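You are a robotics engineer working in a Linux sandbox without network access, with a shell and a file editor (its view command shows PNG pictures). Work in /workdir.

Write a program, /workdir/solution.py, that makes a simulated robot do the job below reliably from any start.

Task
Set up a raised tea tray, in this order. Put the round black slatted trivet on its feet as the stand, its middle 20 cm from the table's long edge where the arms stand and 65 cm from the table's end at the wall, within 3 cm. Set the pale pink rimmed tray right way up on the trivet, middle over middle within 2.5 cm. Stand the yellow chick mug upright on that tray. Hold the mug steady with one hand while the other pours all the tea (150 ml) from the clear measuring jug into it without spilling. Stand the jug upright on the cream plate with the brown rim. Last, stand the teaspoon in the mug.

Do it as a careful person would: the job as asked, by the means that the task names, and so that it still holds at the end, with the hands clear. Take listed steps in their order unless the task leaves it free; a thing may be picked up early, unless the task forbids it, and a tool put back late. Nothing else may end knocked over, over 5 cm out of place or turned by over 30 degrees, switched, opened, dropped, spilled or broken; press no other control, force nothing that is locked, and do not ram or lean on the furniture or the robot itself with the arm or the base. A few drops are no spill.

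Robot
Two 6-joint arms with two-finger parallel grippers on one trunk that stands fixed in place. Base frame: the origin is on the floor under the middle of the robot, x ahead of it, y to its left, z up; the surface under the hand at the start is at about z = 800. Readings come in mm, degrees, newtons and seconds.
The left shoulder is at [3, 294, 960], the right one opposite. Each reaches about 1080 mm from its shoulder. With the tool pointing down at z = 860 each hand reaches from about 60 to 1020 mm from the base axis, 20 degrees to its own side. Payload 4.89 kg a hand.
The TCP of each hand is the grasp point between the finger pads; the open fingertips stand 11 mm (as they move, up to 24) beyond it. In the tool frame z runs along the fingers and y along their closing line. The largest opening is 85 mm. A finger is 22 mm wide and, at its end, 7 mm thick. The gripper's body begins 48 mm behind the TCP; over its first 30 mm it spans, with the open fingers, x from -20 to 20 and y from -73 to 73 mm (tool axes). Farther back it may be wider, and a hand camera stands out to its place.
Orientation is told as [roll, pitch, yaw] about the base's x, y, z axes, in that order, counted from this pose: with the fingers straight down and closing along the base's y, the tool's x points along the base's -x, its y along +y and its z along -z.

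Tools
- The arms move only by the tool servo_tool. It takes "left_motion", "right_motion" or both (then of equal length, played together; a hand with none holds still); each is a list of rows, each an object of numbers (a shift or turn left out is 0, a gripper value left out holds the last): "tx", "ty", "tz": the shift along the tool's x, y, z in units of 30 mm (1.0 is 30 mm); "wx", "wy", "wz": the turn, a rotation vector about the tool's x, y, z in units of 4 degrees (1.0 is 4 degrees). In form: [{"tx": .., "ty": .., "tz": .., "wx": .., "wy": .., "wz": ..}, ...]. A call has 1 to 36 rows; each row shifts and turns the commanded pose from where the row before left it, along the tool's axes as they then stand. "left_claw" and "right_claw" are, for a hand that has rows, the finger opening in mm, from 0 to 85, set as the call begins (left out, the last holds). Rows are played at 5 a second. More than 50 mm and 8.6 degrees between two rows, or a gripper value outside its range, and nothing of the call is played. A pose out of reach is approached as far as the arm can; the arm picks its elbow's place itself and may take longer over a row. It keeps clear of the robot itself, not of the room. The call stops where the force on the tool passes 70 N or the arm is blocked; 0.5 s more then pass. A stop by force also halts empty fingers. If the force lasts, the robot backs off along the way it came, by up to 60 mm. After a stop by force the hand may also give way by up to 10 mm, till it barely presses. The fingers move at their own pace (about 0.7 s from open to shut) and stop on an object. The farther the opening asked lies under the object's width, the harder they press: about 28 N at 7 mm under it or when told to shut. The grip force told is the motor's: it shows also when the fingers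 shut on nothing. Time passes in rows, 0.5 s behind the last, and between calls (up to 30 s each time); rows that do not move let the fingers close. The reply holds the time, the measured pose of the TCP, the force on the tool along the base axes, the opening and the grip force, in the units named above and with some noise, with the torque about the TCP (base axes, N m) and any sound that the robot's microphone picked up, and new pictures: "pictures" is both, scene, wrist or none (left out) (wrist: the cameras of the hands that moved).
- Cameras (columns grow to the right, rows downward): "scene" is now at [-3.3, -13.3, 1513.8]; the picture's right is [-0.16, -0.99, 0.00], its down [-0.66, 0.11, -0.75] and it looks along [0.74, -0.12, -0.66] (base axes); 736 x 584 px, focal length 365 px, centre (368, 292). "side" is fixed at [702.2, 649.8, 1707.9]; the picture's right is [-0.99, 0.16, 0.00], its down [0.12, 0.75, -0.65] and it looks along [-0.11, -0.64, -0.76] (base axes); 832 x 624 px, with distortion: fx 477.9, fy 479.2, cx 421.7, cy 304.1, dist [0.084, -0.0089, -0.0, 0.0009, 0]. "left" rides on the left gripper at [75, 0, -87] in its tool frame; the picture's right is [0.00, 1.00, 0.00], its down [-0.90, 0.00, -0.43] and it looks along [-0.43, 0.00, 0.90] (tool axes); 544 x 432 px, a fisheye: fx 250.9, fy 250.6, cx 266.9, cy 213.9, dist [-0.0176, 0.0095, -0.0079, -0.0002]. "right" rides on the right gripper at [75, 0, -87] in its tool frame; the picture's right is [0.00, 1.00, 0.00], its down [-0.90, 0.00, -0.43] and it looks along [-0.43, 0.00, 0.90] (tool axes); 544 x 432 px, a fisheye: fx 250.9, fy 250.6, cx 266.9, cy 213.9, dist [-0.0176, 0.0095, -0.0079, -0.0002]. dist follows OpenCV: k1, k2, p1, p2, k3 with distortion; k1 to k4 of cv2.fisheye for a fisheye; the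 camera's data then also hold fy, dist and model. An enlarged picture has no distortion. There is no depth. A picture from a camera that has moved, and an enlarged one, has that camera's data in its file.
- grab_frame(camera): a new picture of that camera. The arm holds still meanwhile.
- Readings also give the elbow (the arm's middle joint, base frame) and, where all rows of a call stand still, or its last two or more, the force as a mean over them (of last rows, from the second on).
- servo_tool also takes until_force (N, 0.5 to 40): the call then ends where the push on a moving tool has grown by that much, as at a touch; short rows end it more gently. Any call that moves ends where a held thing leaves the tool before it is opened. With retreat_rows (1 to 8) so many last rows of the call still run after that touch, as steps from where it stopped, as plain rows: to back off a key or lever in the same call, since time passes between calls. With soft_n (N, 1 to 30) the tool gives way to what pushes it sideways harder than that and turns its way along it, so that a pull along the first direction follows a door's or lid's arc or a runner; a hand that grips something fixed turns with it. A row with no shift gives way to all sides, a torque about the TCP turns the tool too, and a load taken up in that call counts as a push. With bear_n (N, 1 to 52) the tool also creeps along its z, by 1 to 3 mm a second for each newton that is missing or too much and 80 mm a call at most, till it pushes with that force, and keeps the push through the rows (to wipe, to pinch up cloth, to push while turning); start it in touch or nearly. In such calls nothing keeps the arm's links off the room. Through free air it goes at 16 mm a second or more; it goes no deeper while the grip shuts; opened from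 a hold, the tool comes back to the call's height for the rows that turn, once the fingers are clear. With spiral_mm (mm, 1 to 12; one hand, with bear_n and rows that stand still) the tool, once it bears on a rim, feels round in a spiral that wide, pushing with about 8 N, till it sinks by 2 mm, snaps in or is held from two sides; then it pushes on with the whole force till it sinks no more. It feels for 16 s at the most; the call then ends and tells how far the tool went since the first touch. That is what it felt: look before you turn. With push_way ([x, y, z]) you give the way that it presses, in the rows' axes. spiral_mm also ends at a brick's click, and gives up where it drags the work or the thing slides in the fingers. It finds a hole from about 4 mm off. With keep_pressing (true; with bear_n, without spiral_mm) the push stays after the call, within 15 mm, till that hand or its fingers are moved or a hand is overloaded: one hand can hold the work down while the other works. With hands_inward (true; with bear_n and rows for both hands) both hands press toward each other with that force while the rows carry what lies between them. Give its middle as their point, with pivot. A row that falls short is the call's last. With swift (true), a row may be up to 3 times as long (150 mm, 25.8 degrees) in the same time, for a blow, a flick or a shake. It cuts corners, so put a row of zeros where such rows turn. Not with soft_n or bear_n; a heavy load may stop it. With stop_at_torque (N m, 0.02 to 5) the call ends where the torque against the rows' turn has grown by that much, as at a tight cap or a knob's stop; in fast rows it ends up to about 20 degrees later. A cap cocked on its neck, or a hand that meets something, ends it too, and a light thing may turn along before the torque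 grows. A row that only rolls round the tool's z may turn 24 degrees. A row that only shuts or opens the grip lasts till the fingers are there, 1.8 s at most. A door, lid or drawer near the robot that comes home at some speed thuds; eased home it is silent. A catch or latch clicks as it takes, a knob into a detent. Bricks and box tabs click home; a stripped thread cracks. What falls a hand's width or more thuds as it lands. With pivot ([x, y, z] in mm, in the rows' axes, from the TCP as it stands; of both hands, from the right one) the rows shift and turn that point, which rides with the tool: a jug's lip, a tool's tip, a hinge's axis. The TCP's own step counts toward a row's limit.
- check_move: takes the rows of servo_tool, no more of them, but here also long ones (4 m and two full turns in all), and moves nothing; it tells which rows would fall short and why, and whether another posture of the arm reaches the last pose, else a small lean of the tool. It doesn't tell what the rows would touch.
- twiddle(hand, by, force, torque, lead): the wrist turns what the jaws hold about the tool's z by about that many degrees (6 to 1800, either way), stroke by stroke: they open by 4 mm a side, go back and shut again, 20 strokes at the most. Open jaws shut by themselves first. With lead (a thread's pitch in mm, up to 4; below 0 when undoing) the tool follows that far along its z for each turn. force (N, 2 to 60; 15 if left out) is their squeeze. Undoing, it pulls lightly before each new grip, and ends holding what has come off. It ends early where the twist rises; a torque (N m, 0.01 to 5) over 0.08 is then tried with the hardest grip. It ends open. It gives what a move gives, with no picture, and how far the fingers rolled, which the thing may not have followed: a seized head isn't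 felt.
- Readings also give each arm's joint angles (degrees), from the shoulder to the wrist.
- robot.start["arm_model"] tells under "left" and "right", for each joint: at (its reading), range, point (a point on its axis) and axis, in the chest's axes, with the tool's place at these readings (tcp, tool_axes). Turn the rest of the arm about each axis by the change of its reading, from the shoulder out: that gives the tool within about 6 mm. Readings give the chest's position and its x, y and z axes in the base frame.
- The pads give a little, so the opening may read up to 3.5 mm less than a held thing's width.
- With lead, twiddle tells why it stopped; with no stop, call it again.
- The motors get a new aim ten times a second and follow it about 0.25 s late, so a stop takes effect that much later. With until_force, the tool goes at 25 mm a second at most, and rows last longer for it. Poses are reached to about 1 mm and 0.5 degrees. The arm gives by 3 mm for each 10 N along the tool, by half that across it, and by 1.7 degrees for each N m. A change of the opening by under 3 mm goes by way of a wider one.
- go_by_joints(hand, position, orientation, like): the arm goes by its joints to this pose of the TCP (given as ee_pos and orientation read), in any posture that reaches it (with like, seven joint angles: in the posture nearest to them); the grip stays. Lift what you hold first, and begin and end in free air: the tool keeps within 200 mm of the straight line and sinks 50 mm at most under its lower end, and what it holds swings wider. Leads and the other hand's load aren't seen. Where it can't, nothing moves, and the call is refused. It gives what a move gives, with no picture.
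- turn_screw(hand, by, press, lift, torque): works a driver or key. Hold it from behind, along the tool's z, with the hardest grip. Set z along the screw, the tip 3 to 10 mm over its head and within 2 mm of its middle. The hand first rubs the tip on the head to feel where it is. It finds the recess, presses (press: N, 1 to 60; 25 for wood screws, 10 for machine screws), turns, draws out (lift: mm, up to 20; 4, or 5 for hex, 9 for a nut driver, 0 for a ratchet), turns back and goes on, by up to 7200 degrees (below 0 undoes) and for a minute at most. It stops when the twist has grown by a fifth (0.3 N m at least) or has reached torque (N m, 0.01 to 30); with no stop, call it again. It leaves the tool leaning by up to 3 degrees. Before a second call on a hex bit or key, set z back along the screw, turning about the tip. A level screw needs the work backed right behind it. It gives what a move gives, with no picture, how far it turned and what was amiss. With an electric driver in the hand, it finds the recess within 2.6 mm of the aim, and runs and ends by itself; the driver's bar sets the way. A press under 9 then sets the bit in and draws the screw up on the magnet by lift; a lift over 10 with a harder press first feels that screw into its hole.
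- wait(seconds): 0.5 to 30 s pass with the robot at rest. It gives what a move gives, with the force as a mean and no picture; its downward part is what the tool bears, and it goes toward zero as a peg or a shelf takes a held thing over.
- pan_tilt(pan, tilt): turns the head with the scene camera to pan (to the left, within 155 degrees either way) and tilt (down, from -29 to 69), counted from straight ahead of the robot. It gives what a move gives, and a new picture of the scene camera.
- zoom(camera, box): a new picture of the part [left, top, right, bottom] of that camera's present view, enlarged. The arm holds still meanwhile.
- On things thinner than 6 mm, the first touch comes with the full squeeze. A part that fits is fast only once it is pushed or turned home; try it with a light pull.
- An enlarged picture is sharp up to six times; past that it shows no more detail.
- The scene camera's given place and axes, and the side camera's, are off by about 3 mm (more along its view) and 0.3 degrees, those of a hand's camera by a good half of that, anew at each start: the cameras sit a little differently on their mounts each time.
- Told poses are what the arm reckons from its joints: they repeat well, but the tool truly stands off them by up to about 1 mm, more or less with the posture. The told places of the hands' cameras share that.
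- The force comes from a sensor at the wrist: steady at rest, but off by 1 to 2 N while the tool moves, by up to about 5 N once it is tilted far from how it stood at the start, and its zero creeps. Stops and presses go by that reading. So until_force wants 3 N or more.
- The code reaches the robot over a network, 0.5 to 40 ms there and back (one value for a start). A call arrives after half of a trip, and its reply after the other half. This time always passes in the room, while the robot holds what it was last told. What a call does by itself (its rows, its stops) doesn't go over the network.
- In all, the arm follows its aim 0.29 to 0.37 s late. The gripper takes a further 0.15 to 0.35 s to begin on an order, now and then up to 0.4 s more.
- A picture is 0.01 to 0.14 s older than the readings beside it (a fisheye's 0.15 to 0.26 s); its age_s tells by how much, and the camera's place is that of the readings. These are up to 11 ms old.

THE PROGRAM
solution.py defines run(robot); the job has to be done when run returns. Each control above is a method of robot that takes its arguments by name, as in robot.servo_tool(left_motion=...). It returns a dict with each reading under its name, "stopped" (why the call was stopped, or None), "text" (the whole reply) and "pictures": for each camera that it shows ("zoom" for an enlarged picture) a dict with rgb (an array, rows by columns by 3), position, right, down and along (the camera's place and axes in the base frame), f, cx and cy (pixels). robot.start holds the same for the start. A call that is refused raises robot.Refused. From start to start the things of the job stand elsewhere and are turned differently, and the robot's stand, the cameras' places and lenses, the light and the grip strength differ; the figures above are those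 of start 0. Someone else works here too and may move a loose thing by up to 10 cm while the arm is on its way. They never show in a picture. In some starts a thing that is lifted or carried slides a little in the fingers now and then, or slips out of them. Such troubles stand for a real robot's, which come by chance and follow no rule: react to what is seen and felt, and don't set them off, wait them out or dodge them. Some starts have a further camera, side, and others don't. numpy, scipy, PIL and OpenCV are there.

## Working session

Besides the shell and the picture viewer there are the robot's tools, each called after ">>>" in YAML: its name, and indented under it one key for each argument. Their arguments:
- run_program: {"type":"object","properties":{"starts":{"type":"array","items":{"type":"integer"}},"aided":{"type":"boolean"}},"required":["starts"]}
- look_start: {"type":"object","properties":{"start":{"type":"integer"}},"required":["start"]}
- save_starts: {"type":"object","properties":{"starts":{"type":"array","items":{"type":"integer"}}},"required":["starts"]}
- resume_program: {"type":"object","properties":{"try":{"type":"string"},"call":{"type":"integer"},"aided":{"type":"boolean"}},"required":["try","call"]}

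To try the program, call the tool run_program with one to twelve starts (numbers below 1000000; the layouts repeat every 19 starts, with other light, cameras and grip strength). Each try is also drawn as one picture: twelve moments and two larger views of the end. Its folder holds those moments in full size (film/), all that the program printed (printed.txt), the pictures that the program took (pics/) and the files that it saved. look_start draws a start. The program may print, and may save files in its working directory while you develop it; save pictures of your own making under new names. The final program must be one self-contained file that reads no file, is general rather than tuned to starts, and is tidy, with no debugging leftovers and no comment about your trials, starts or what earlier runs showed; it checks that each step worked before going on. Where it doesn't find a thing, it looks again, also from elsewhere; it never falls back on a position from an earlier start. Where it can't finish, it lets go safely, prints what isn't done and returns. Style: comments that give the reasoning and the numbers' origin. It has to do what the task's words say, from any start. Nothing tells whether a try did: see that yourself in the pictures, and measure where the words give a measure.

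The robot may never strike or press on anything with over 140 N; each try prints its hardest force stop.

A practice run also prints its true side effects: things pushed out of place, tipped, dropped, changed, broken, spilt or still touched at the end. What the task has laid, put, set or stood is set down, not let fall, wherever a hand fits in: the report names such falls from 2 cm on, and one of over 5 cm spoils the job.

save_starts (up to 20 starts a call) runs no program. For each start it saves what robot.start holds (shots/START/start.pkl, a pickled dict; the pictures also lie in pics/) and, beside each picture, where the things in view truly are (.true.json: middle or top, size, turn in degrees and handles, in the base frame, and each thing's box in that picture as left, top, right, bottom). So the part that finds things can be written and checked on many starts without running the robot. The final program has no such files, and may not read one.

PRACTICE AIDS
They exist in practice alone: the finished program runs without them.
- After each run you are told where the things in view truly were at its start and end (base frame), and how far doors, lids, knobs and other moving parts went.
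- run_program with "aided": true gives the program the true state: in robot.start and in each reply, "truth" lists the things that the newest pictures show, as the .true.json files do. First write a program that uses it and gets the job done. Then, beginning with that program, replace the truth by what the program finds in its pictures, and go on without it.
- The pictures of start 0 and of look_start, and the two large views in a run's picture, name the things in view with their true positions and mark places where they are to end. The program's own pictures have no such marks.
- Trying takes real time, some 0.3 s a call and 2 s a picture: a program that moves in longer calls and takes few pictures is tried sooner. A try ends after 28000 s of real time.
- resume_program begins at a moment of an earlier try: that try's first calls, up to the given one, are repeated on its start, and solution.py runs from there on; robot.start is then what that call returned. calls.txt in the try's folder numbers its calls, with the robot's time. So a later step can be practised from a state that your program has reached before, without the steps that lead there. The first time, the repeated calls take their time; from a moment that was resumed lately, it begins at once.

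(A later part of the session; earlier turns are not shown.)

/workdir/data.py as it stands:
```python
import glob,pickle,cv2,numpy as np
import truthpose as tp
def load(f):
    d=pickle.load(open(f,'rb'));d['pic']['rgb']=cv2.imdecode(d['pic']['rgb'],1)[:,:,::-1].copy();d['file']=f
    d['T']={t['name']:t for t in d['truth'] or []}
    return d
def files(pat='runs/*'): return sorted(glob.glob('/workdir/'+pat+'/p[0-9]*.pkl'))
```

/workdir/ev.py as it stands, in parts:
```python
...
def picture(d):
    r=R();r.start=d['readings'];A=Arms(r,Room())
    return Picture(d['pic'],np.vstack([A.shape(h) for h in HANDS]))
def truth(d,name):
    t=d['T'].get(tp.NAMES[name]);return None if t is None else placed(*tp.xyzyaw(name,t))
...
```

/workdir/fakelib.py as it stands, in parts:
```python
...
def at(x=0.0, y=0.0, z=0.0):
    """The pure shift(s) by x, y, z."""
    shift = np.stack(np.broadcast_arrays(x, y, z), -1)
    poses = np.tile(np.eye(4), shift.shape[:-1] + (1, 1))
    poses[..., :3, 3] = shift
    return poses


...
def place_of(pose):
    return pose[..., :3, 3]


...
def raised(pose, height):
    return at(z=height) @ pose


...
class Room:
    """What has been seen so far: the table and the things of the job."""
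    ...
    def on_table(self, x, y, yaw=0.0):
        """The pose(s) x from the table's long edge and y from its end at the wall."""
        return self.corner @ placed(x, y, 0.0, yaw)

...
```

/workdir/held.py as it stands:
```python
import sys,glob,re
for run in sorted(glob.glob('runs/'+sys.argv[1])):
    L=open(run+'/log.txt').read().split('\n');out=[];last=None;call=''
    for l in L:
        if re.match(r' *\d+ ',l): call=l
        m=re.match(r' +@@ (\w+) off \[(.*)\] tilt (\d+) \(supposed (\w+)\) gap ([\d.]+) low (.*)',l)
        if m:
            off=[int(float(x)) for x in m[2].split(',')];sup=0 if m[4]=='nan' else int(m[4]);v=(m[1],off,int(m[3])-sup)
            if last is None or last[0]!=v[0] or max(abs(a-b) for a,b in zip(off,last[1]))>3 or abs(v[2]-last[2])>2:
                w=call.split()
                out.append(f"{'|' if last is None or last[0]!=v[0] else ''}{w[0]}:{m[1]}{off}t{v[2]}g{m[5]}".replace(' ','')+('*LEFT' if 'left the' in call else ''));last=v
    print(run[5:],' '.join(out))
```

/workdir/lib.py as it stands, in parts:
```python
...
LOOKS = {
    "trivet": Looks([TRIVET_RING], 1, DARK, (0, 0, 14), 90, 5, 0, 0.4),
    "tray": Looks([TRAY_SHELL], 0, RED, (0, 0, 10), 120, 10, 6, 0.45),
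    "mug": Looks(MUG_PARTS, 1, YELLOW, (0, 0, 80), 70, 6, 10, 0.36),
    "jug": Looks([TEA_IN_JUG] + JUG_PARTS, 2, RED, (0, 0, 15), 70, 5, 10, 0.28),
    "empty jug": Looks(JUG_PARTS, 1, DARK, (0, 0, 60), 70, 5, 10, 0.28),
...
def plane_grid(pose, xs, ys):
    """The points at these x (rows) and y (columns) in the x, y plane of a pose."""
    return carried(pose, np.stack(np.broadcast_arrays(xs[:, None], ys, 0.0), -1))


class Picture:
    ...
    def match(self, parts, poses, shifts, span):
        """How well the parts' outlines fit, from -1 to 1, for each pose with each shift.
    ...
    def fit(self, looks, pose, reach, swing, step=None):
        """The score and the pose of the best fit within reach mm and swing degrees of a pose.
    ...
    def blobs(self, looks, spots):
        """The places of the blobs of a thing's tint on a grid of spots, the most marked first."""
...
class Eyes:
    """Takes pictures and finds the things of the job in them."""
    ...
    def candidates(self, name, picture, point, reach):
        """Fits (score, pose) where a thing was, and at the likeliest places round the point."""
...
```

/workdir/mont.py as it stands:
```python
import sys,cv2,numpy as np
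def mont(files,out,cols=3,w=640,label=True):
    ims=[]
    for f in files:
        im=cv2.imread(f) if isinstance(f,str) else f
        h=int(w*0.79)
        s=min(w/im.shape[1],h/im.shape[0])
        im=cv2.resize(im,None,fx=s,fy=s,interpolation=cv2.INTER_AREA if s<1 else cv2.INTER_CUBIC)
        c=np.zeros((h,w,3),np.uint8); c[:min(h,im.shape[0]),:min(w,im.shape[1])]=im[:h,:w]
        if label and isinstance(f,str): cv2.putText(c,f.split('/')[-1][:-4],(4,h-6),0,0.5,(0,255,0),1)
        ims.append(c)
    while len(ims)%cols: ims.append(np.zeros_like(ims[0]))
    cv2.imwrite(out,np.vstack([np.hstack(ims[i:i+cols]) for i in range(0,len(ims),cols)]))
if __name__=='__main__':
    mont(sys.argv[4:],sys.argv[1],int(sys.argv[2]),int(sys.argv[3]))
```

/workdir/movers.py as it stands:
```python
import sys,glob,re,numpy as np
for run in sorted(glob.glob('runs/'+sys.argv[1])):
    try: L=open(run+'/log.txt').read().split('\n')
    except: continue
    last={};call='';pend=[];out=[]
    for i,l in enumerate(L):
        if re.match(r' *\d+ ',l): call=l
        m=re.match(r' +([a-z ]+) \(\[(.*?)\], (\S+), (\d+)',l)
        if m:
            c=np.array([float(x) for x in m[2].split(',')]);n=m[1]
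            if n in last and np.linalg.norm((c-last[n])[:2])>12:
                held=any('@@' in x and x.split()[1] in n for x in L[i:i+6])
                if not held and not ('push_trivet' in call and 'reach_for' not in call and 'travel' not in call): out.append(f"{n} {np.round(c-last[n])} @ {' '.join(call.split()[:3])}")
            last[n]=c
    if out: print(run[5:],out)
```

>>> run_program:
  starts: [134,135,136,137,138,139,140,141,142,143,144,145]
  aided: true

```text
start 134: the program ran to its end; ended at 422 s after 176 calls; force stops 0; side effects: none; picture: runs/024_start134/film.png
truly, at the start (base frame, mm): trivet middle [717.0, 206.0, 809.0], turned -125.0 degrees; back table top [790.0, 134.0, 800.0], turned 90.0 degrees; small tray middle [596.0, -394.0, 810.0], turned 90.0 degrees; chick mug middle [873.0, -420.0, 857.0], turned 73.0 degrees; measuring jug middle [965.0, -85.0, 872.0], turned -4.0 degrees; side plate middle [1000.0, 235.0, 809.0], turned -86.0 degrees; teaspoon middle [972.0, -255.0, 807.0], turned -112.0 degrees; lamp head middle [1003.0, -452.0, 1135.0], turned to -0.4 degrees (shut -30.0, open 50.0)
truly, at the end (base frame, mm): trivet middle [682.0, 26.0, 809.0], turned -123.0 degrees; back table top [790.0, 134.0, 800.0], turned 90.0 degrees; small tray middle [685.0, 30.0, 828.0], turned 90.0 degrees; chick mug middle [695.0, 15.0, 878.0], turned -25.0 degrees; measuring jug middle [1005.0, 247.0, 877.0], turned 91.0 degrees; side plate middle [1000.0, 235.0, 809.0], turned -86.0 degrees; teaspoon middle [703.0, 44.0, 892.0], turned -134.0 degrees
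truly, parts that move: lamp head turns from -30 (shut) to 50 (open) degrees: -0.4 at the start, -0.4 to -0.4 on the way, -0.4 at the end; thermometer button slides from 0 (shut) to 2 (open) mm: -0 at the start, -0 to -0 on the way, -0 at the end; lamp button slides from 0 (shut) to 2 (open) mm: -0 at the start, -0 to -0 on the way, -0 at the end
All steps are done.
calls 176 clock 421.7 cpu 34.5

start 135: the program ran to its end; ended at 375 s after 164 calls; force stops 0; side effects: none; picture: runs/024_start135/film.png
truly, at the start (base frame, mm): trivet middle [621.0, 10.0, 809.0], turned -128.0 degrees; back table top [790.0, 84.0, 800.0], turned 90.0 degrees; small tray middle [553.0, -410.0, 810.0], turned 90.0 degrees; chick mug middle [896.0, -426.0, 857.0], turned 62.0 degrees; measuring jug middle [922.0, -30.0, 872.0], turned -59.0 degrees; side plate middle [893.0, 262.0, 809.0], turned -88.0 degrees; teaspoon middle [757.0, -244.0, 807.0], turned -29.0 degrees
truly, at the end (base frame, mm): trivet middle [678.0, -30.0, 809.0], turned -133.0 degrees; back table top [790.0, 84.0, 800.0], turned 90.0 degrees; small tray middle [680.0, -27.0, 828.0], turned 90.0 degrees; chick mug middle [689.0, -37.0, 878.0], turned -24.0 degrees; measuring jug middle [887.0, 279.0, 877.0], turned 105.0 degrees; side plate middle [893.0, 262.0, 809.0], turned -88.0 degrees; teaspoon middle [681.0, -4.0, 892.0], turned -77.0 degrees
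truly, parts that move: lamp head turns from -30 (shut) to 50 (open) degrees: -0.4 at the start, -0.4 to -0.4 on the way, -0.4 at the end; lamp button slides from 0 (shut) to 2 (open) mm: -0 at the start, -0 to -0 on the way, -0 at the end; thermometer button slides from 0 (shut) to 2 (open) mm: -0 at the start, -0 to -0 on the way, -0 at the end
Trying to put the trivet in its place: the trivet is no longer seen where it was.
All steps are done.
calls 164 clock 375.2 cpu 30.6

start 136: the program ran to its end; ended at 520 s after 210 calls; force stops 0; side effects: none; picture: runs/024_start136/film.png
truly, at the start (base frame, mm): trivet middle [550.0, 286.0, 809.0], turned 178.0 degrees; back table top [740.0, 134.0, 800.0], turned 90.0 degrees; small tray middle [503.0, -284.0, 810.0], turned 90.0 degrees; chick mug middle [801.0, -560.0, 857.0], turned 58.0 degrees; measuring jug middle [832.0, 52.0, 872.0], turned 107.0 degrees; side plate middle [904.0, 445.0, 809.0], turned -28.0 degrees; teaspoon middle [844.0, -128.0, 807.0], turned 27.0 degrees
truly, at the end (base frame, mm): trivet middle [627.0, 23.0, 809.0], turned 177.0 degrees; back table top [740.0, 134.0, 800.0], turned 90.0 degrees; small tray middle [626.0, 25.0, 828.0], turned 90.0 degrees; chick mug middle [623.0, 14.0, 878.0], turned -41.0 degrees; measuring jug middle [891.0, 462.0, 877.0], turned 134.0 degrees; side plate middle [904.0, 445.0, 809.0], turned -28.0 degrees; teaspoon middle [639.0, 33.0, 891.0], turned -180.0 degrees
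truly, parts that move: lamp head turns from -30 (shut) to 50 (open) degrees: -0.4 at the start, -0.4 to -0.4 on the way, -0.4 at the end; lamp button slides from 0 (shut) to 2 (open) mm: -0 at the start, -0 to -0 on the way, -0 at the end; thermometer button slides from 0 (shut) to 2 (open) mm: -0 at the start, -0 to -0 on the way, -0 at the end
Trying to pour the tea into the mug: the jug is no longer seen where it was.
Trying to stand the spoon in the mug: the right arm stopped: stopped in row 17 (right hand): the held thing left the tool; the commanded pose is now the measured one.
All steps are done.
calls 210 clock 519.5 cpu 36.6

start 137: the program ran to its end; ended at 450 s after 194 calls; force stops 0; side effects: none; picture: runs/024_start137/film.png
truly, at the start (base frame, mm): trivet middle [600.0, 300.0, 809.0], turned 90.0 degrees; back table top [740.0, 184.0, 800.0], turned 90.0 degrees; small tray middle [593.0, -242.0, 810.0], turned 90.0 degrees; chick mug middle [768.0, -499.0, 857.0], turned 1.0 degrees; measuring jug middle [843.0, 56.0, 872.0], turned -23.0 degrees; side plate middle [842.0, 342.0, 809.0], turned -148.0 degrees; teaspoon middle [832.0, -280.0, 807.0], turned -95.0 degrees; lamp head middle [953.0, -402.0, 1135.0], turned to -0.4 degrees (shut -30.0, open 50.0)
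truly, at the end (base frame, mm): trivet middle [628.0, 73.0, 809.0], turned 93.0 degrees; back table top [740.0, 184.0, 800.0], turned 90.0 degrees; small tray middle [629.0, 72.0, 828.0], turned 90.0 degrees; chick mug middle [640.0, 60.0, 878.0], turned -6.0 degrees; measuring jug middle [841.0, 361.0, 877.0], turned 91.0 degrees; side plate middle [842.0, 342.0, 809.0], turned -148.0 degrees; teaspoon middle [637.0, 91.0, 892.0], turned -104.0 degrees
truly, parts that move: lamp head turns from -30 (shut) to 50 (open) degrees: -0.4 at the start, -0.4 to -0.4 on the way, -0.4 at the end; lamp button slides from 0 (shut) to 2 (open) mm: -0 at the start, -0 to -0 on the way, -0 at the end; thermometer button slides from 0 (shut) to 2 (open) mm: -0 at the start, -0 to -0 on the way, -0 at the end
Trying to pour the tea into the mug: the jug is no longer seen where it was.
Trying to stand the spoon in the mug: the spoon is no longer seen where it was.
All steps are done.
calls 194 clock 450.3 cpu 35.4

start 138: the program ran to its end; ended at 347 s after 144 calls; force stops 0; side effects: none; picture: runs/024_start138/film.png
truly, at the start (base frame, mm): trivet middle [647.0, 309.0, 809.0], turned 101.0 degrees; back table top [790.0, 134.0, 800.0], turned 90.0 degrees; small tray middle [667.0, -268.0, 810.0], turned 90.0 degrees; chick mug middle [909.0, -332.0, 857.0], turned 45.0 degrees; measuring jug middle [907.0, 55.0, 872.0], turned 64.0 degrees; side plate middle [932.0, 305.0, 809.0], turned -123.0 degrees; teaspoon middle [908.0, -161.0, 807.0], turned 22.0 degrees
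truly, at the end (base frame, mm): trivet middle [677.0, 17.0, 809.0], turned 103.0 degrees; back table top [790.0, 134.0, 800.0], turned 90.0 degrees; small tray middle [680.0, 20.0, 828.0], turned 90.0 degrees; chick mug middle [678.0, 9.0, 878.0], turned -26.0 degrees; measuring jug middle [929.0, 326.0, 877.0], turned 105.0 degrees; side plate middle [932.0, 305.0, 809.0], turned -123.0 degrees; teaspoon middle [685.0, 15.0, 892.0], turned 122.0 degrees
truly, parts that move: lamp head turns from -30 (shut) to 50 (open) degrees: -0.4 at the start, -0.4 to -0.4 on the way, -0.4 at the end; lamp button slides from 0 (shut) to 2 (open) mm: -0 at the start, -0 to -0 on the way, -0 at the end; thermometer button slides from 0 (shut) to 2 (open) mm: -0 at the start, -0 to -0 on the way, -0 at the end
All steps are done.
calls 144 clock 347.1 cpu 26.3

start 139: the program ran to its end; ended at 419 s after 181 calls; force stops 0; side effects: none; picture: runs/024_start139/film.png
truly, at the start (base frame, mm): trivet middle [279.0, 219.0, 809.0], turned -176.0 degrees; back table top [490.0, 184.0, 800.0], turned 90.0 degrees; small tray middle [336.0, -183.0, 810.0], turned 90.0 degrees; chick mug middle [502.0, -510.0, 857.0], turned 132.0 degrees; measuring jug middle [619.0, 87.0, 872.0], turned -125.0 degrees; side plate middle [587.0, 329.0, 809.0], turned 130.0 degrees; teaspoon middle [655.0, -298.0, 807.0], turned -124.0 degrees; lamp head middle [703.0, -402.0, 1135.0], turned to -0.4 degrees (shut -30.0, open 50.0)
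truly, at the end (base frame, mm): trivet middle [382.0, 72.0, 809.0], turned -176.0 degrees; back table top [490.0, 184.0, 800.0], turned 90.0 degrees; small tray middle [384.0, 78.0, 828.0], turned 90.0 degrees; chick mug middle [393.0, 71.0, 878.0], turned -22.0 degrees; measuring jug middle [584.0, 346.0, 877.0], turned 119.0 degrees; side plate middle [587.0, 329.0, 809.0], turned 130.0 degrees; teaspoon middle [387.0, 106.0, 892.0], turned -74.0 degrees; lamp head middle [703.0, -402.0, 1135.0], turned to -0.4 degrees (shut -30.0, open 50.0)
truly, parts that move: lamp head turns from -30 (shut) to 50 (open) degrees: -0.4 at the start, -0.4 to -0.4 on the way, -0.4 at the end; lamp button slides from 0 (shut) to 2 (open) mm: -0 at the start, -0 to -0 on the way, -0 at the end; thermometer button slides from 0 (shut) to 2 (open) mm: -0 at the start, -0 to -0 on the way, -0 at the end
Trying to put the trivet in its place: the trivet is no longer seen where it was.
Trying to stand the spoon in the mug: the spoon is no longer seen where it was.
All steps are done.
calls 181 clock 419.3 cpu 33.8

start 140: the program ran to its end; ended at 432 s after 185 calls; force stops 0; side effects: none; picture: runs/024_start140/film.png
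truly, at the start (base frame, mm): trivet middle [530.0, 152.0, 809.0], turned 103.0 degrees; back table top [690.0, 84.0, 800.0], turned 90.0 degrees; small tray middle [531.0, -295.0, 810.0], turned 90.0 degrees; chick mug middle [768.0, -489.0, 857.0], turned -169.0 degrees; measuring jug middle [872.0, -17.0, 872.0], turned 113.0 degrees; side plate middle [777.0, 328.0, 809.0], turned 91.0 degrees; teaspoon middle [761.0, -312.0, 807.0], turned -168.0 degrees
truly, at the end (base frame, mm): trivet middle [575.0, -31.0, 809.0], turned 101.0 degrees; back table top [690.0, 84.0, 800.0], turned 90.0 degrees; small tray middle [572.0, -27.0, 828.0], turned 90.0 degrees; chick mug middle [569.0, -48.0, 878.0], turned -19.0 degrees; measuring jug middle [778.0, 342.0, 877.0], turned 92.0 degrees; side plate middle [777.0, 328.0, 809.0], turned 91.0 degrees; teaspoon middle [564.0, -13.0, 892.0], turned -91.0 degrees
truly, parts that move: lamp head turns from -30 (shut) to 50 (open) degrees: -0.4 at the start, -0.4 to -0.4 on the way, -0.4 at the end; lamp button slides from 0 (shut) to 2 (open) mm: -0 at the start, -0 to -0 on the way, -0 at the end; thermometer button slides from 0 (shut) to 2 (open) mm: -0 at the start, -0 to -0 on the way, -0 at the end
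Trying to put the trivet in its place: the trivet is no longer seen where it was.
All steps are done.
calls 185 clock 432.1 cpu 39.0

start 141: the program ran to its end; ended at 500 s after 214 calls; force stops 0; side effects: none; picture: runs/024_start141/film.png
truly, at the start (base frame, mm): trivet middle [595.0, 264.0, 809.0], turned -91.0 degrees; back table top [790.0, 134.0, 800.0], turned 90.0 degrees; small tray middle [580.0, -257.0, 810.0], turned 90.0 degrees; chick mug middle [715.0, -544.0, 857.0], turned -135.0 degrees; measuring jug middle [939.0, -129.0, 872.0], turned 21.0 degrees; side plate middle [812.0, 259.0, 809.0], turned 175.0 degrees; teaspoon middle [829.0, -369.0, 807.0], turned 145.0 degrees
truly, at the end (base frame, mm): trivet middle [680.0, 23.0, 809.0], turned -91.0 degrees; back table top [790.0, 134.0, 800.0], turned 90.0 degrees; small tray middle [680.0, 24.0, 828.0], turned 90.0 degrees; chick mug middle [681.0, 27.0, 878.0], turned -22.0 degrees; measuring jug middle [812.0, 268.0, 877.0], turned 71.0 degrees; side plate middle [812.0, 259.0, 809.0], turned 175.0 degrees; teaspoon middle [692.0, 38.0, 892.0], turned 159.0 degrees
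truly, parts that move: lamp head turns from -30 (shut) to 50 (open) degrees: -0.4 at the start, -0.4 to -0.4 on the way, -0.4 at the end; lamp button slides from 0 (shut) to 2 (open) mm: -0 at the start, -0 to -0 on the way, -0 at the end; thermometer button slides from 0 (shut) to 2 (open) mm: -0 at the start, -0 to -0 on the way, -0 at the end
Trying to stand the spoon in the mug: the spoon is not between the fingers (gap 0.0 mm).
All steps are done.
calls 214 clock 499.8 cpu 49.7

start 142: the program ran to its end; ended at 402 s after 173 calls; force stops 0; side effects: none; picture: runs/024_start142/film.png
truly, at the start (base frame, mm): trivet middle [657.0, 91.0, 809.0], turned 82.0 degrees; back table top [740.0, 134.0, 800.0], turned 90.0 degrees; small tray middle [535.0, -295.0, 810.0], turned 90.0 degrees; chick mug middle [828.0, -500.0, 857.0], turned -58.0 degrees; measuring jug middle [868.0, 57.0, 872.0], turned 88.0 degrees; side plate middle [884.0, 390.0, 809.0], turned 66.0 degrees; teaspoon middle [904.0, -261.0, 807.0], turned 21.0 degrees
truly, at the end (base frame, mm): trivet middle [632.0, 16.0, 809.0], turned 83.0 degrees; back table top [740.0, 134.0, 800.0], turned 90.0 degrees; small tray middle [633.0, 18.0, 828.0], turned 90.0 degrees; chick mug middle [629.0, 3.0, 878.0], turned -14.0 degrees; measuring jug middle [883.0, 405.0, 877.0], turned 107.0 degrees; side plate middle [884.0, 390.0, 809.0], turned 66.0 degrees; teaspoon middle [630.0, 7.0, 892.0], turned 118.0 degrees
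truly, parts that move: thermometer button slides from 0 (shut) to 2 (open) mm: -0 at the start, -0 to -0 on the way, -0 at the end; lamp head turns from -30 (shut) to 50 (open) degrees: -0.4 at the start, -0.4 to -0.4 on the way, -0.4 at the end; lamp button slides from 0 (shut) to 2 (open) mm: -0 at the start, -0 to -0 on the way, -0 at the end
Trying to stand the mug on the tray: the mug is no longer seen where it was.
All steps are done.
calls 173 clock 401.7 cpu 28.9

start 143: the program ran to its end; ended at 433 s after 184 calls; force stops 0; side effects: none; picture: runs/024_start143/film.png
truly, at the start (base frame, mm): trivet middle [547.0, 257.0, 809.0], turned -57.0 degrees; back table top [740.0, 184.0, 800.0], turned 90.0 degrees; small tray middle [566.0, -302.0, 810.0], turned 90.0 degrees; chick mug middle [842.0, -384.0, 857.0], turned -149.0 degrees; measuring jug middle [914.0, 61.0, 872.0], turned 161.0 degrees; side plate middle [933.0, 330.0, 809.0], turned 83.0 degrees; teaspoon middle [805.0, -160.0, 807.0], turned 118.0 degrees
truly, at the end (base frame, mm): trivet middle [629.0, 69.0, 809.0], turned -55.0 degrees; back table top [740.0, 184.0, 800.0], turned 90.0 degrees; small tray middle [631.0, 73.0, 828.0], turned 90.0 degrees; chick mug middle [633.0, 52.0, 878.0], turned -26.0 degrees; measuring jug middle [929.0, 344.0, 877.0], turned 107.0 degrees; side plate middle [933.0, 330.0, 809.0], turned 83.0 degrees; teaspoon middle [645.0, 72.0, 891.0], turned 177.0 degrees
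truly, parts that move: lamp head turns from -30 (shut) to 50 (open) degrees: -0.4 at the start, -0.4 to -0.4 on the way, -0.4 at the end; lamp button slides from 0 (shut) to 2 (open) mm: -0 at the start, -0 to -0 on the way, -0 at the end; thermometer button slides from 0 (shut) to 2 (open) mm: -0 at the start, -0 to -0 on the way, -0 at the end
Trying to put the trivet in its place: the trivet is no longer seen where it was.
All steps are done.
calls 184 clock 433.4 cpu 38.3

start 144: the program ran to its end; ended at 431 s after 177 calls; force stops 0; side effects: none; picture: runs/024_start144/film.png
truly, at the start (base frame, mm): trivet middle [469.0, 171.0, 809.0], turned 21.0 degrees; back table top [690.0, 84.0, 800.0], turned 90.0 degrees; small tray middle [477.0, -347.0, 810.0], turned 90.0 degrees; chick mug middle [704.0, -540.0, 857.0], turned 178.0 degrees; measuring jug middle [813.0, -22.0, 872.0], turned -35.0 degrees; side plate middle [818.0, 346.0, 809.0], turned -17.0 degrees; teaspoon middle [699.0, -363.0, 807.0], turned 151.0 degrees
truly, at the end (base frame, mm): trivet middle [582.0, -25.0, 809.0], turned 17.0 degrees; back table top [690.0, 84.0, 800.0], turned 90.0 degrees; small tray middle [582.0, -23.0, 828.0], turned 90.0 degrees; chick mug middle [589.0, -44.0, 878.0], turned -22.0 degrees; measuring jug middle [810.0, 360.0, 877.0], turned 121.0 degrees; side plate middle [818.0, 346.0, 809.0], turned -17.0 degrees; teaspoon middle [600.0, -33.0, 892.0], turned 147.0 degrees
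truly, parts that move: lamp head turns from -30 (shut) to 50 (open) degrees: -0.4 at the start, -0.4 to -0.4 on the way, -0.4 at the end; lamp button slides from 0 (shut) to 2 (open) mm: -0 at the start, -0 to -0 on the way, -0 at the end; thermometer button slides from 0 (shut) to 2 (open) mm: -0 at the start, -0 to -0 on the way, -0 at the end
All steps are done.
calls 177 clock 430.6 cpu 39.9

start 145: the program ran to its end; ended at 418 s after 176 calls; force stops 0; side effects: none; picture: runs/024_start145/film.png
truly, at the start (base frame, mm): trivet middle [518.0, 154.0, 809.0], turned -80.0 degrees; back table top [740.0, 134.0, 800.0], turned 90.0 degrees; small tray middle [712.0, -259.0, 810.0], turned 90.0 degrees; chick mug middle [957.0, -369.0, 857.0], turned -14.0 degrees; measuring jug middle [887.0, -7.0, 872.0], turned -20.0 degrees; side plate middle [856.0, 269.0, 809.0], turned 24.0 degrees; teaspoon middle [957.0, -161.0, 807.0], turned 156.0 degrees
truly, at the end (base frame, mm): trivet middle [627.0, 19.0, 809.0], turned -83.0 degrees; back table top [740.0, 134.0, 800.0], turned 90.0 degrees; small tray middle [625.0, 20.0, 828.0], turned 90.0 degrees; chick mug middle [637.0, 2.0, 878.0], turned -12.0 degrees; measuring jug middle [856.0, 286.0, 877.0], turned 89.0 degrees; side plate middle [856.0, 269.0, 809.0], turned 24.0 degrees; teaspoon middle [646.0, 19.0, 892.0], turned 179.0 degrees
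truly, parts that move: lamp head turns from -30 (shut) to 50 (open) degrees: -0.4 at the start, -0.4 to -0.4 on the way, -0.4 at the end; lamp button slides from 0 (shut) to 2 (open) mm: -0 at the start, -0 to -0 on the way, -0 at the end; thermometer button slides from 0 (shut) to 2 (open) mm: -0 at the start, -0 to -0 on the way, -0 at the end
All steps are done.
calls 176 clock 418.0 cpu 37.5
```

```bash
cd /workdir; python movers.py '024*' | cut -c1-170; echo; python held.py '024*' | sed -E 's/\|[0-9]+:tray[^|]*//' | cut -c1-330; echo; grep -H -E "recheck .*\] (False|True at)" runs/024*/log.txt | sed 's/runs\/024_start//; s/\/log.txt: *##//' | cut -c1-190
```

```text
024_start135 ['trivet [ 45. -39.   0.] @ 15 28.5 trivet>push_trivet>reach_for>feel']
024_start137 ['teaspoon [-45. -26.   0.] @ 164 387.1 spoon>take>close_on>reach_for>feel']
024_start139 ['trivet [13. 62.  0.] @ 18 33.5 trivet>push_trivet>reach_for>feel']
024_start140 ['trivet [-57. -58.   0.] @ 15 30.9 trivet>push_trivet>reach_for>feel']
024_start142 ['chick mug [65. -7.  0.] @ 50 103.9 mug>move>take>close_on>reach_for>feel']
024_start143 ['trivet [ 34. -53.   0.] @ 15 29.6 trivet>push_trivet>reach_for>feel']

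024_start134 |56:mug[-1,2,-2]t5g5.6 62:mug[-5,5,-4]t0g36.0 |80:jug[1,3,3]t1g4.8 105:jug[1,0,-2]t3g9.5 120:jug[-1,0,-6]t0g33.2 |145:spoon[-5,0,0]t1g7.7 164:spoon[-1,0,0]t0g7.7 172:spoon[-1,-1,-10]t-8g28.4
024_start135 |61:mug[-3,0,-4]t6g5.6 67:mug[-8,3,-6]t0g36.0 |84:jug[-1,-2,1]t1g5.1 118:jug[1,-2,-3]t3g9.6 125:jug[2,-2,-5]t0g32.8 |150:spoon[-1,-1,0]t1g7.7 160:spoon[0,-1,-9]t-9g28.5
024_start136 |58:mug[-2,0,-4]t4g7.7 64:mug[-5,-2,-5]t0g36.0 |81:jug[0,1,1]t-1g5.3 137:jug[1,-4,-2]t2g9.6 |177:spoon[-1,0,0]t0g7.7 179:spoon[36,33,-85]t-45g0.0*LEFT 196:spoon[1,0,0]t0g7.7 206:spoon[2,0,-12]t-10g28.3
024_start137 |56:mug[-2,2,-3]t4g9.2 62:mug[-5,5,-5]t0g36.7 |79:jug[-1,3,1]t0g4.9 131:jug[0,3,-3]t2g9.7 |180:spoon[-2,1,-1]t19g7.3 182:spoon[-3,1,1]t2g7.3 190:spoon[-3,3,-11]t-8g28.1
024_start138 |56:mug[-1,-4,-2]t5g6.4 62:mug[-5,-8,-3]t0g36.0 |90:jug[1,1,-3]t3g9.9 105:jug[2,0,-4]t0g32.8 |130:spoon[0,0,2]t1g7.5 140:spoon[6,0,-10]t-6g27.5
024_start139 |68:mug[1,6,-2]t3g9.2 69:mug[-2,4,-5]t6g8.5 75:mug[-6,6,-7]t0g36.0 |92:jug[-1,0,0]t1g4.8 122:jug[0,-5,-3]t2g10.0 |167:spoon[2,1,1]t0g7.5 175:spoon[-3,0,-1]t1g7.5 177:spoon[-1,0,-10]t-7g28.5
024_start140 |65:mug[2,-3,-3]t4g6.4 71:mug[3,-4,-6]t0g36.0 |89:jug[-2,1,0]t0g4.0 114:jug[0,-3,-2]t2g9.6 |154:spoon[-2,0,0]t0g7.2 181:spoon[4,0,-10]t-5g27.2
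024_start141 |56:mug[3,-7,-2]t3g9.5 57:mug[-6,-3,-7]t10g7.6 62:mug[-17,-4,-9]t0g36.0 |80:jug[0,2,1]t0g4.9 105:jug[1,-1,-4]t2g10.4 106:jug[1,7,-3]t4g10.1 120:jug[-4,2,-6]t0g32.8 |145:spoon[0,0,1]t2g7.6 164:spoon[78,4,-116]t-65g0.0 183:spoon[-2,-1,0]t12g7.6 186:spoon[-4,-16,0]t18g28.1 200:spoon[-1,0,0]t18g7.6 202:spoon[-1,1,0]t2g7
024_start142 |64:mug[0,-3,2]t2g9.6 70:mug[1,-4,0]t-1g36.4 |119:jug[0,1,-3]t2g10.0 |159:spoon[-4,0,1]t0g7.2 169:spoon[8,1,-12]t-8g26.8
024_start143 |64:mug[2,1,1]t3g6.4 70:mug[3,2,-2]t0g36.1 |87:jug[0,1,1]t0g5.5 113:jug[1,1,-3]t2g9.9 128:jug[-3,1,-5]t0g33.1 |153:spoon[0,0,2]t4g7.1 172:spoon[-1,-1,0]t0g7.6 180:spoon[1,0,-9]t-10g28.3
024_start144 |56:mug[3,3,-2]t3g6.7 63:mug[3,5,-5]t0g36.4 |80:jug[-1,3,3]t1g4.8 106:jug[1,0,-2]t2g10.1 |146:spoon[1,-1,1]t1g7.6 173:spoon[5,-1,-8]t-6g27.2
024_start145 |56:mug[-1,3,-1]t3g7.2 57:mug[0,6,-20]t3g5.5 62:mug[-2,6,-22]t0g35.9 |79:jug[0,2,2]t0g4.4 105:jug[0,-1,-3]t2g10.1 |145:spoon[-1,1,0]t2g8.0 171:spoon[-1,1,1]t-1g7.6 172:spoon[0,1,-9]t-8g28.3

134 recheck trivet [0.02 0.2 ] False False known at [683.2, 29.3, 800.0] yaw 0.0 err 3.5 mm 123.0 deg
134 recheck trivet [0.19 0.18] False False known at [683.2, 29.3, 800.0] yaw 0.0 err 3.5 mm 123.0 deg
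135 recheck trivet [0.09 0.41] False at [664.1, -27.8, 800.0] yaw 0.0 err 2.2 mm 133.0 deg known at [622.3, 11.3, 800.0] yaw 0.0 err 59.4 mm 133.0 deg
135 recheck trivet [0.02 0.18] False False known at [678.8, -27.5, 800.0] yaw 0.0 err 2.6 mm 133.0 deg
135 recheck trivet [0.17 0.2 ] False False known at [678.8, -27.5, 800.0] yaw 0.0 err 2.6 mm 133.0 deg
136 recheck trivet [0.01 0.08] False False known at [623.3, 22.8, 800.0] yaw 0.0 err 3.7 mm -177.0 deg
136 recheck trivet [0.14 0.21] False False known at [623.3, 22.8, 800.0] yaw 0.0 err 3.7 mm -177.0 deg
136 recheck jug [0.18 0.28] False False known at [896.4, 172.2, 800.0] yaw 88.8 err 2.1 mm -0.2 deg
137 recheck trivet [0.02 0.14] False False known at [627.8, 72.8, 800.0] yaw 0.0 err 0.3 mm -93.0 deg
137 recheck trivet [0.18 0.2 ] False False known at [627.8, 72.8, 800.0] yaw 0.0 err 0.3 mm -93.0 deg
137 recheck jug [0.22 0.28] False at [908.6, 86.0, 800.0] yaw -13.1 err 19.5 mm -77.1 deg known at [896.6, 101.3, 800.0] yaw 64.2 err 0.4 mm 0.2 deg
137 recheck spoon [0.04 0.51] False at [784.3, -305.3, 800.0] yaw -99.4 err 2.8 mm 1.6 deg known at [832.1, -280.5, 800.0] yaw -94.9 err 51.8 mm 6.1 deg
138 recheck trivet [0.03 0.21] False False known at [678.3, 18.5, 800.0] yaw 0.0 err 2.0 mm -103.0 deg
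138 recheck trivet [0.18 0.18] False False known at [678.3, 18.5, 800.0] yaw 0.0 err 2.0 mm -103.0 deg
139 recheck trivet [0.15 0.42] False at [290.7, 283.1, 800.0] yaw 0.0 err 2.4 mm 176.0 deg known at [276.0, 219.0, 800.0] yaw 0.0 err 64.0 mm 176.0 deg
139 recheck trivet [0.03 0.09] False False known at [382.5, 75.0, 800.0] yaw 0.0 err 3.0 mm 176.0 deg
139 recheck trivet [0.1 0.2] False False known at [382.5, 75.0, 800.0] yaw 0.0 err 3.0 mm 176.0 deg
139 recheck spoon [0.44 0.57] False at [661.1, -286.9, 800.0] yaw -123.4 err 12.7 mm 0.6 deg known at [656.1, -298.7, 800.0] yaw -124.1 err 1.3 mm -0.1 deg
140 recheck trivet [0.12 0.26] False False known at [526.6, 153.8, 800.0] yaw 0.0 err 80.2 mm -101.0 deg
140 recheck trivet [0.09 0.19] False False known at [573.8, -28.4, 800.0] yaw 0.0 err 2.9 mm -101.0 deg
140 recheck trivet [0.04 0.11] False False known at [573.8, -28.4, 800.0] yaw 0.0 err 2.9 mm -101.0 deg
141 recheck trivet [0.04 0.13] False False known at [679.1, 25.2, 800.0] yaw 0.0 err 2.3 mm 91.0 deg
142 recheck trivet [0.03 0.14] False False known at [632.2, 17.3, 800.0] yaw 0.0 err 1.3 mm -83.0 deg
142 recheck trivet [0.17 0.21] False False known at [632.2, 17.3, 800.0] yaw 0.0 err 1.3 mm -83.0 deg
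142 recheck mug [0.06 0.41] False at [898.8, -491.0, 800.0] yaw 130.0 err 1.3 mm -96.6 deg known at [837.7, -482.0, 800.0] yaw -136.9 err 62.7 mm -3.5 deg
143 recheck trivet [0.11 0.32] False False known at [546.0, 256.3, 800.0] yaw 0.0 err 63.0 mm 55.0 deg
143 recheck trivet [0.04 0.21] False False known at [628.5, 71.0, 800.0] yaw 0.0 err 2.1 mm 55.0 deg
143 recheck trivet [0.17 0.21] False False known at [628.5, 71.0, 800.0] yaw 0.0 err 2.1 mm 55.0 deg
144 recheck trivet [0.02 0.21] False False known at [581.5, -24.0, 800.0] yaw 0.0 err 1.1 mm -17.0 deg
144 recheck trivet [0.17 0.19] False False known at [581.5, -24.0, 800.0] yaw 0.0 err 1.1 mm -17.0 deg
145 recheck trivet [0.02 0.19] False False known at [622.0, 18.4, 800.0] yaw 0.0 err 5.0 mm 83.0 deg
145 recheck trivet [0.19 0.17] False False known at [622.0, 18.4, 800.0] yaw 0.0 err 5.0 mm 83.0 deg
```

```bash
cd /workdir && cat > margins.py <<'EOF'
import sys,glob,re,collections,numpy as np
S=collections.defaultdict(list);into=[];cor=[]
for run in sorted(sum((glob.glob('runs/'+g) for g in sys.argv[1:]),[])):
    call='';poured=False
    for l in open(run+'/log.txt'):
        if re.match(r' *\d+ ',l):
            call=l
            if 'tip_jug' in l: poured=True
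        m=re.match(r' +## locate (\w+) ([\d.]+) at \[.*, ([\d.]+)\] yaw \S+ err ([\d.]+) mm (\S+) deg',l)
        if m and 'look_down' in call:
            n=m[1]+('-empty' if m[1]=='jug' and poured else '');a=abs(float(m[5]))
            if m[1]=='tray': a=min(a,180-a)
            if m[1] in('plate','trivet'): a=0
            S[n].append((float(m[2]),float(m[4]),a,run[5:]))
        elif 'look_down' in call and re.match(r' +## locate \w+ None',l): print('none',run,l.strip())
        m=re.match(r' +## into \[(.*), (.*)\]',l)
        if m: into.append((float(m[1]),float(m[2]),poured))
for n,v in S.items():
    a=np.array([x[:3] for x in v]);print(f"{n:10s} n{len(v)} score min {a[:,0].min():.2f} p5 {np.percentile(a[:,0],5):.2f}  err max {a[:,1].max():.1f} p95 {np.percentile(a[:,1],95):.1f}  ang max {a[:,2].max():.1f} p95 {np.percentile(a[:,2],95):.1f}",v[a[:,0].argmin()][3],v[a[:,1].argmax()][3],v[a[:,2].argmax()][3])
I=np.array(into);print('red before',I[I[:,2]==0,0].max(),'after',I[I[:,2]==1,0].min(),'green',np.sort(I[I[:,2]==1,1]).round(2).tolist())
EOF
python margins.py '022*' '024*'
```

```text
none runs/022_start128 ## locate plate None
none runs/022_start128 ## locate plate None
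none runs/022_start128 ## locate plate None
none runs/022_start128 ## locate plate None
none runs/022_start128 ## locate plate None
none runs/022_start128 ## locate plate None
none runs/022_start128 ## locate plate None
none runs/022_start128 ## locate spoon None
none runs/022_start128 ## locate spoon None
none runs/022_start128 ## locate spoon None
none runs/022_start128 ## locate spoon None
none runs/022_start128 ## locate spoon None
none runs/022_start128 ## locate spoon None
none runs/024_start142 ## locate plate None
none runs/024_start142 ## locate plate None
none runs/024_start142 ## locate plate None
none runs/024_start142 ## locate plate None
none runs/024_start142 ## locate plate None
none runs/024_start142 ## locate plate None
trivet     n60 score min 0.49 p5 0.55  err max 5.2 p95 4.2  ang max 0.0 p95 0.0 024_start145 022_start106 022_start101
tray       n50 score min 0.62 p5 0.68  err max 5.5 p95 3.8  ang max 0.9 p95 0.6 024_start143 024_start139 022_start106
mug        n103 score min 0.50 p5 0.56  err max 4.8 p95 3.8  ang max 3.0 p95 2.5 024_start142 022_start133 022_start133
plate      n27 score min 0.72 p5 0.82  err max 4.0 p95 3.7  ang max 0.0 p95 0.0 022_start128 024_start142 022_start101
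jug        n49 score min 0.53 p5 0.55  err max 3.7 p95 3.5  ang max 1.0 p95 0.9 024_start143 022_start129 024_start139
jug-empty  n25 score min 0.46 p5 0.47  err max 3.7 p95 3.6  ang max 1.1 p95 0.9 022_start106 024_start145 022_start106
spoon      n52 score min 0.40 p5 0.45  err max 15.3 p95 4.8  ang max 6.0 p95 3.0 022_start133 022_start133 022_start125
red before 2.5 after 5.71 green [0.0, 0.0, 0.0, 0.0, 0.0, 0.0, 0.0, 0.0, 0.0, 0.0, 0.0, 0.0, 0.0, 0.0, 0.0, 0.0, 0.0, 0.0, 0.0, 0.0, 0.0, 0.0, 0.0, 0.0, 0.0, 0.0, 0.1, 0.11, 0.11, 0.11, 0.11, 0.11, 0.11, 0.11, 0.11, 0.11, 0.11, 0.11, 0.11, 0.11, 0.12, 0.12, 0.12, 0.12, 0.12, 0.12, 0.12, 0.12, 0.12, 0.12]
```

```bash
cd /workdir && grep -H -B3 "## into \[[5-8]\." runs/02[24]*/log.txt | grep -E "into|from_hand" | cut -c1-150; for r in 022_start128 024_start142; do echo == $r; grep -E "locate (plate|spoon)|search>from_head" runs/$r/log.txt | cut -c1-130 | head -24; done; cat cache.py showrun.py | head -70
```

```text
runs/022_start101/log.txt-167  388.1 mug>measure>look_down>from_hand
runs/022_start101/log.txt:      ## into [5.71, 0.11]
runs/024_start139/log.txt-180  415.0 mug>measure>look_down>from_hand
runs/024_start139/log.txt:      ## into [7.96, 0.1]
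== 022_start128
  5    9.6 trivet>search>from_head
  6    9.6 trivet>search>from_head
  7   11.1 trivet>search>from_head
  8   11.1 trivet>search>from_head
  9   12.7 trivet>search>from_head
 10   12.7 trivet>search>from_head
      ## locate plate None
      ## locate plate None
      ## locate plate None
      ## locate spoon 0.49 at [890.2, -244.2, 800.0] yaw -137.2 err 5.3 mm -5.2 deg
      ## locate spoon 0.55 at [864.0, 390.7, 800.0] yaw -87.0 err 633.5 mm 45.0 deg
      ## locate spoon 0.48 at [873.3, 337.5, 800.0] yaw 106.5 err 580.0 mm -121.5 deg
 67  141.8 pour>measure>places_to_look>search>from_head
 68  141.8 pour>measure>places_to_look>search>from_head
 69  143.3 pour>measure>places_to_look>search>from_head
 70  143.3 pour>measure>places_to_look>search>from_head
 71  144.9 pour>measure>places_to_look>search>from_head
 72  144.9 pour>measure>places_to_look>search>from_head
      ## locate plate None
      ## locate plate None
      ## locate plate None
      ## locate plate None
      ## locate plate None
      ## locate plate None
== 024_start142
  5    9.3 trivet>search>from_head
  6    9.3 trivet>search>from_head
  7   10.8 trivet>search>from_head
  8   10.8 trivet>search>from_head
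  9   12.3 trivet>search>from_head
 10   12.3 trivet>search>from_head
      ## locate plate None
      ## locate plate None
      ## locate plate None
      ## locate spoon 0.60 at [912.5, -265.7, 800.0] yaw 19.9 err 9.7 mm -1.1 deg
      ## locate spoon 0.51 at [837.7, 335.4, 800.0] yaw 126.0 err 600.1 mm 105.0 deg
      ## locate spoon 0.46 at [815.1, 377.7, 800.0] yaw -73.5 err 644.9 mm -94.5 deg
 75  156.0 pour>measure>places_to_look>search>from_head
 76  156.0 pour>measure>places_to_look>search>from_head
 77  157.4 pour>measure>places_to_look>search>from_head
 78  157.4 pour>measure>places_to_look>search>from_head
 79  158.9 pour>measure>places_to_look>search>from_head
 80  158.9 pour>measure>places_to_look>search>from_head
      ## locate plate None
      ## locate plate None
      ## locate plate None
      ## locate plate None
      ## locate plate None
      ## locate plate None
import pickle,sys,os
from ev import *
def collect(pred,pat='runs/*'):
    out=[]
    for f in data.files(pat):
        d=pickle.load(open(f,'rb'))
        if d.get('truth') and pred(d): out.append(f)
    return out
import data,sys,cv2
from mont import mont
ims=[]
for f in data.files(sys.argv[1]):
    d=data.load(f)
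    if len(sys.argv)>2 and not any(k in (d['where']+str(d['note'] and d['note'][:2])+d['cam']) for k in sys.argv[2].split(',')): continue
    im=d['pic']['rgb'][:,:,::-1].copy()
    cv2.putText(im,f.split('/')[-2][4:]+' '+f.split('/')[-1][:4]+' '+str(d['note'] and d['note'][:2]),(4,20),0,0.7,(0,255,0),2);ims.append(im)
mont(ims[:int(sys.argv[4]) if len(sys.argv)>4 else 24],'view/run.png',int(sys.argv[3]) if len(sys.argv)>3 else 6,1920//(int(sys.argv[3]) if len(sys.argv)>3 else 6))
```

```bash
cd /workdir && cat ev.py | head -40; cat > t33.py <<'EOF'
from cache import *
from mont import mont
ims=[]
for f in ['runs/022_start128/p008_zoom.pkl','runs/022_start128/p010_zoom.pkl','runs/024_start142/p008_zoom.pkl','runs/024_start142/p010_zoom.pkl','runs/022_start101/p167_right.pkl','runs/024_start139/p180_right.pkl']:
    import glob
    f=glob.glob(f.rsplit('_',1)[0]+'_*')[0]
    d=data.load(f);ims.append(d['pic']['rgb'][:,:,::-1].copy())
    if 'zoom' in f:
        P=picture(d);T=truth(d,'plate')
        room=Room();room.corner=d['state']['corner'];E=Eyes(None,None,room)
        y=620. if 'p008' in f else 1040.
        pt=place_of(room.on_table(330.,y))
        print(f,'true',place_of(T),'fit at truth',round(P.fit(LOOKS['plate'],T,12,0)[0],2),[(round(s,2),np.round(place_of(p)[:2]).tolist()) for s,p in E.candidates('plate',P,pt,450.)])
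        off=np.arange(-450,450,5.);print('  blobs',np.round(P.blobs(LOOKS['plate'],plane_grid(raised(at(*pt),10),off,off))[:8,:2]).tolist())
mont(ims,'view/a.png',3,600)
EOF
python t33.py
```

```text
import os;os.environ['OMP_NUM_THREADS']='1';os.environ['OPENBLAS_NUM_THREADS']='1'
import data,sys,time,truthpose as tp
from lib import *
cv2.setNumThreads(1)
class R: pass
def picture(d):
    r=R();r.start=d['readings'];A=Arms(r,Room())
    return Picture(d['pic'],np.vstack([A.shape(h) for h in HANDS]))
def truth(d,name):
    t=d['T'].get(tp.NAMES[name]);return None if t is None else placed(*tp.xyzyaw(name,t))
def draw(P,looks,pose,im=None,col=(0,255,0),k=2):
    if im is None:
        im=P.camera['rgb'][:,:,::-1].copy();im[P.hidden]=im[P.hidden]//2+np.uint8([90,0,0]);im=cv2.resize(im,None,fx=k,fy=k,interpolation=cv2.INTER_CUBIC)
    for part in looks.parts:
        u,v=P.pixels(outline(carried(pose,part.points),P.eye)[0])
        for a,b in zip(u,v): cv2.circle(im,(int((a+.5)*k),int((b+.5)*k)),2,col,-1)
    return im
def err(name,pose,T):
    e=wrapped(yaw_of(pose)-yaw_of(T))
    if name=='tray': e=(e+90)%180-90
    if name in('trivet','plate'): e=0
    return norm((place_of(pose)-place_of(T))[:2]),e
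def eyes_for(d,known=True):
    room=Room();d0=data.load(sorted(__import__('glob').glob(d['file'].rsplit('/',1)[0]+'/p*_scene.pkl'))[0]) if 'back table' not in d['T'] else d
    room.corner=at(*tp.corner(d0['T']['back table']),800.)
    if known:
        for n in tp.NAMES:
            T=truth(d,n)
            if T is not None: room.things[n]=T
        if 'tray' in room.things and room.things['tray'][2,3]>810: room.things['trivet']=room.on_table(200,650)
    return Eyes(None,None,room)
runs/022_start128/p008_zoom.pkl true [936. 375. 800.] fit at truth 0.28 [(np.float32(0.28), [832.0, -468.0]), (np.float32(0.26), [940.0, 370.0]), (np.float32(0.17), [519.0, -287.0]), (np.float32(0.17), [914.0, -19.0])]
  blobs [[870.0, -517.0], [940.0, 378.0], [1110.0, 123.0], [580.0, -297.0], [1205.0, -127.0], [915.0, -67.0], [395.0, -22.0], [390.0, -77.0]]
runs/022_start128/p010_zoom.pkl true [936. 375. 800.] fit at truth 0.29 [(np.float32(0.28), [944.0, 373.0]), (np.float32(0.23), [905.0, -97.0]), (np.float32(0.15), [529.0, -205.0])]
  blobs [[777.0, 578.0], [952.0, 373.0], [1107.0, 123.0], [337.0, 563.0], [352.0, 338.0], [912.0, -62.0], [507.0, 53.0], [647.0, -87.0]]
runs/024_start142/p008_zoom.pkl true [884. 390. 800.] fit at truth 0.32 [(np.float32(0.33), [849.0, -524.0]), (np.float32(0.16), [510.0, -212.0]), (np.float32(0.16), [853.0, 74.0]), (np.float32(0.34), [892.0, 390.0])]
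  blobs [[1205.0, -71.0], [1105.0, 164.0], [850.0, -466.0], [575.0, -231.0], [880.0, 34.0], [905.0, 429.0], [395.0, 189.0], [400.0, 224.0]]
runs/024_start142/p010_zoom.pkl true [884. 390. 800.] fit at truth 0.36 [(np.float32(0.21), [859.0, 2.0]), (np.float32(0.36), [892.0, 391.0]), (np.float32(0.15), [523.0, -144.0])]
  blobs [[776.0, 634.0], [886.0, -6.0], [906.0, 389.0], [346.0, 609.0], [1106.0, 164.0], [346.0, 374.0], [601.0, -46.0], [1206.0, 744.0]]
```

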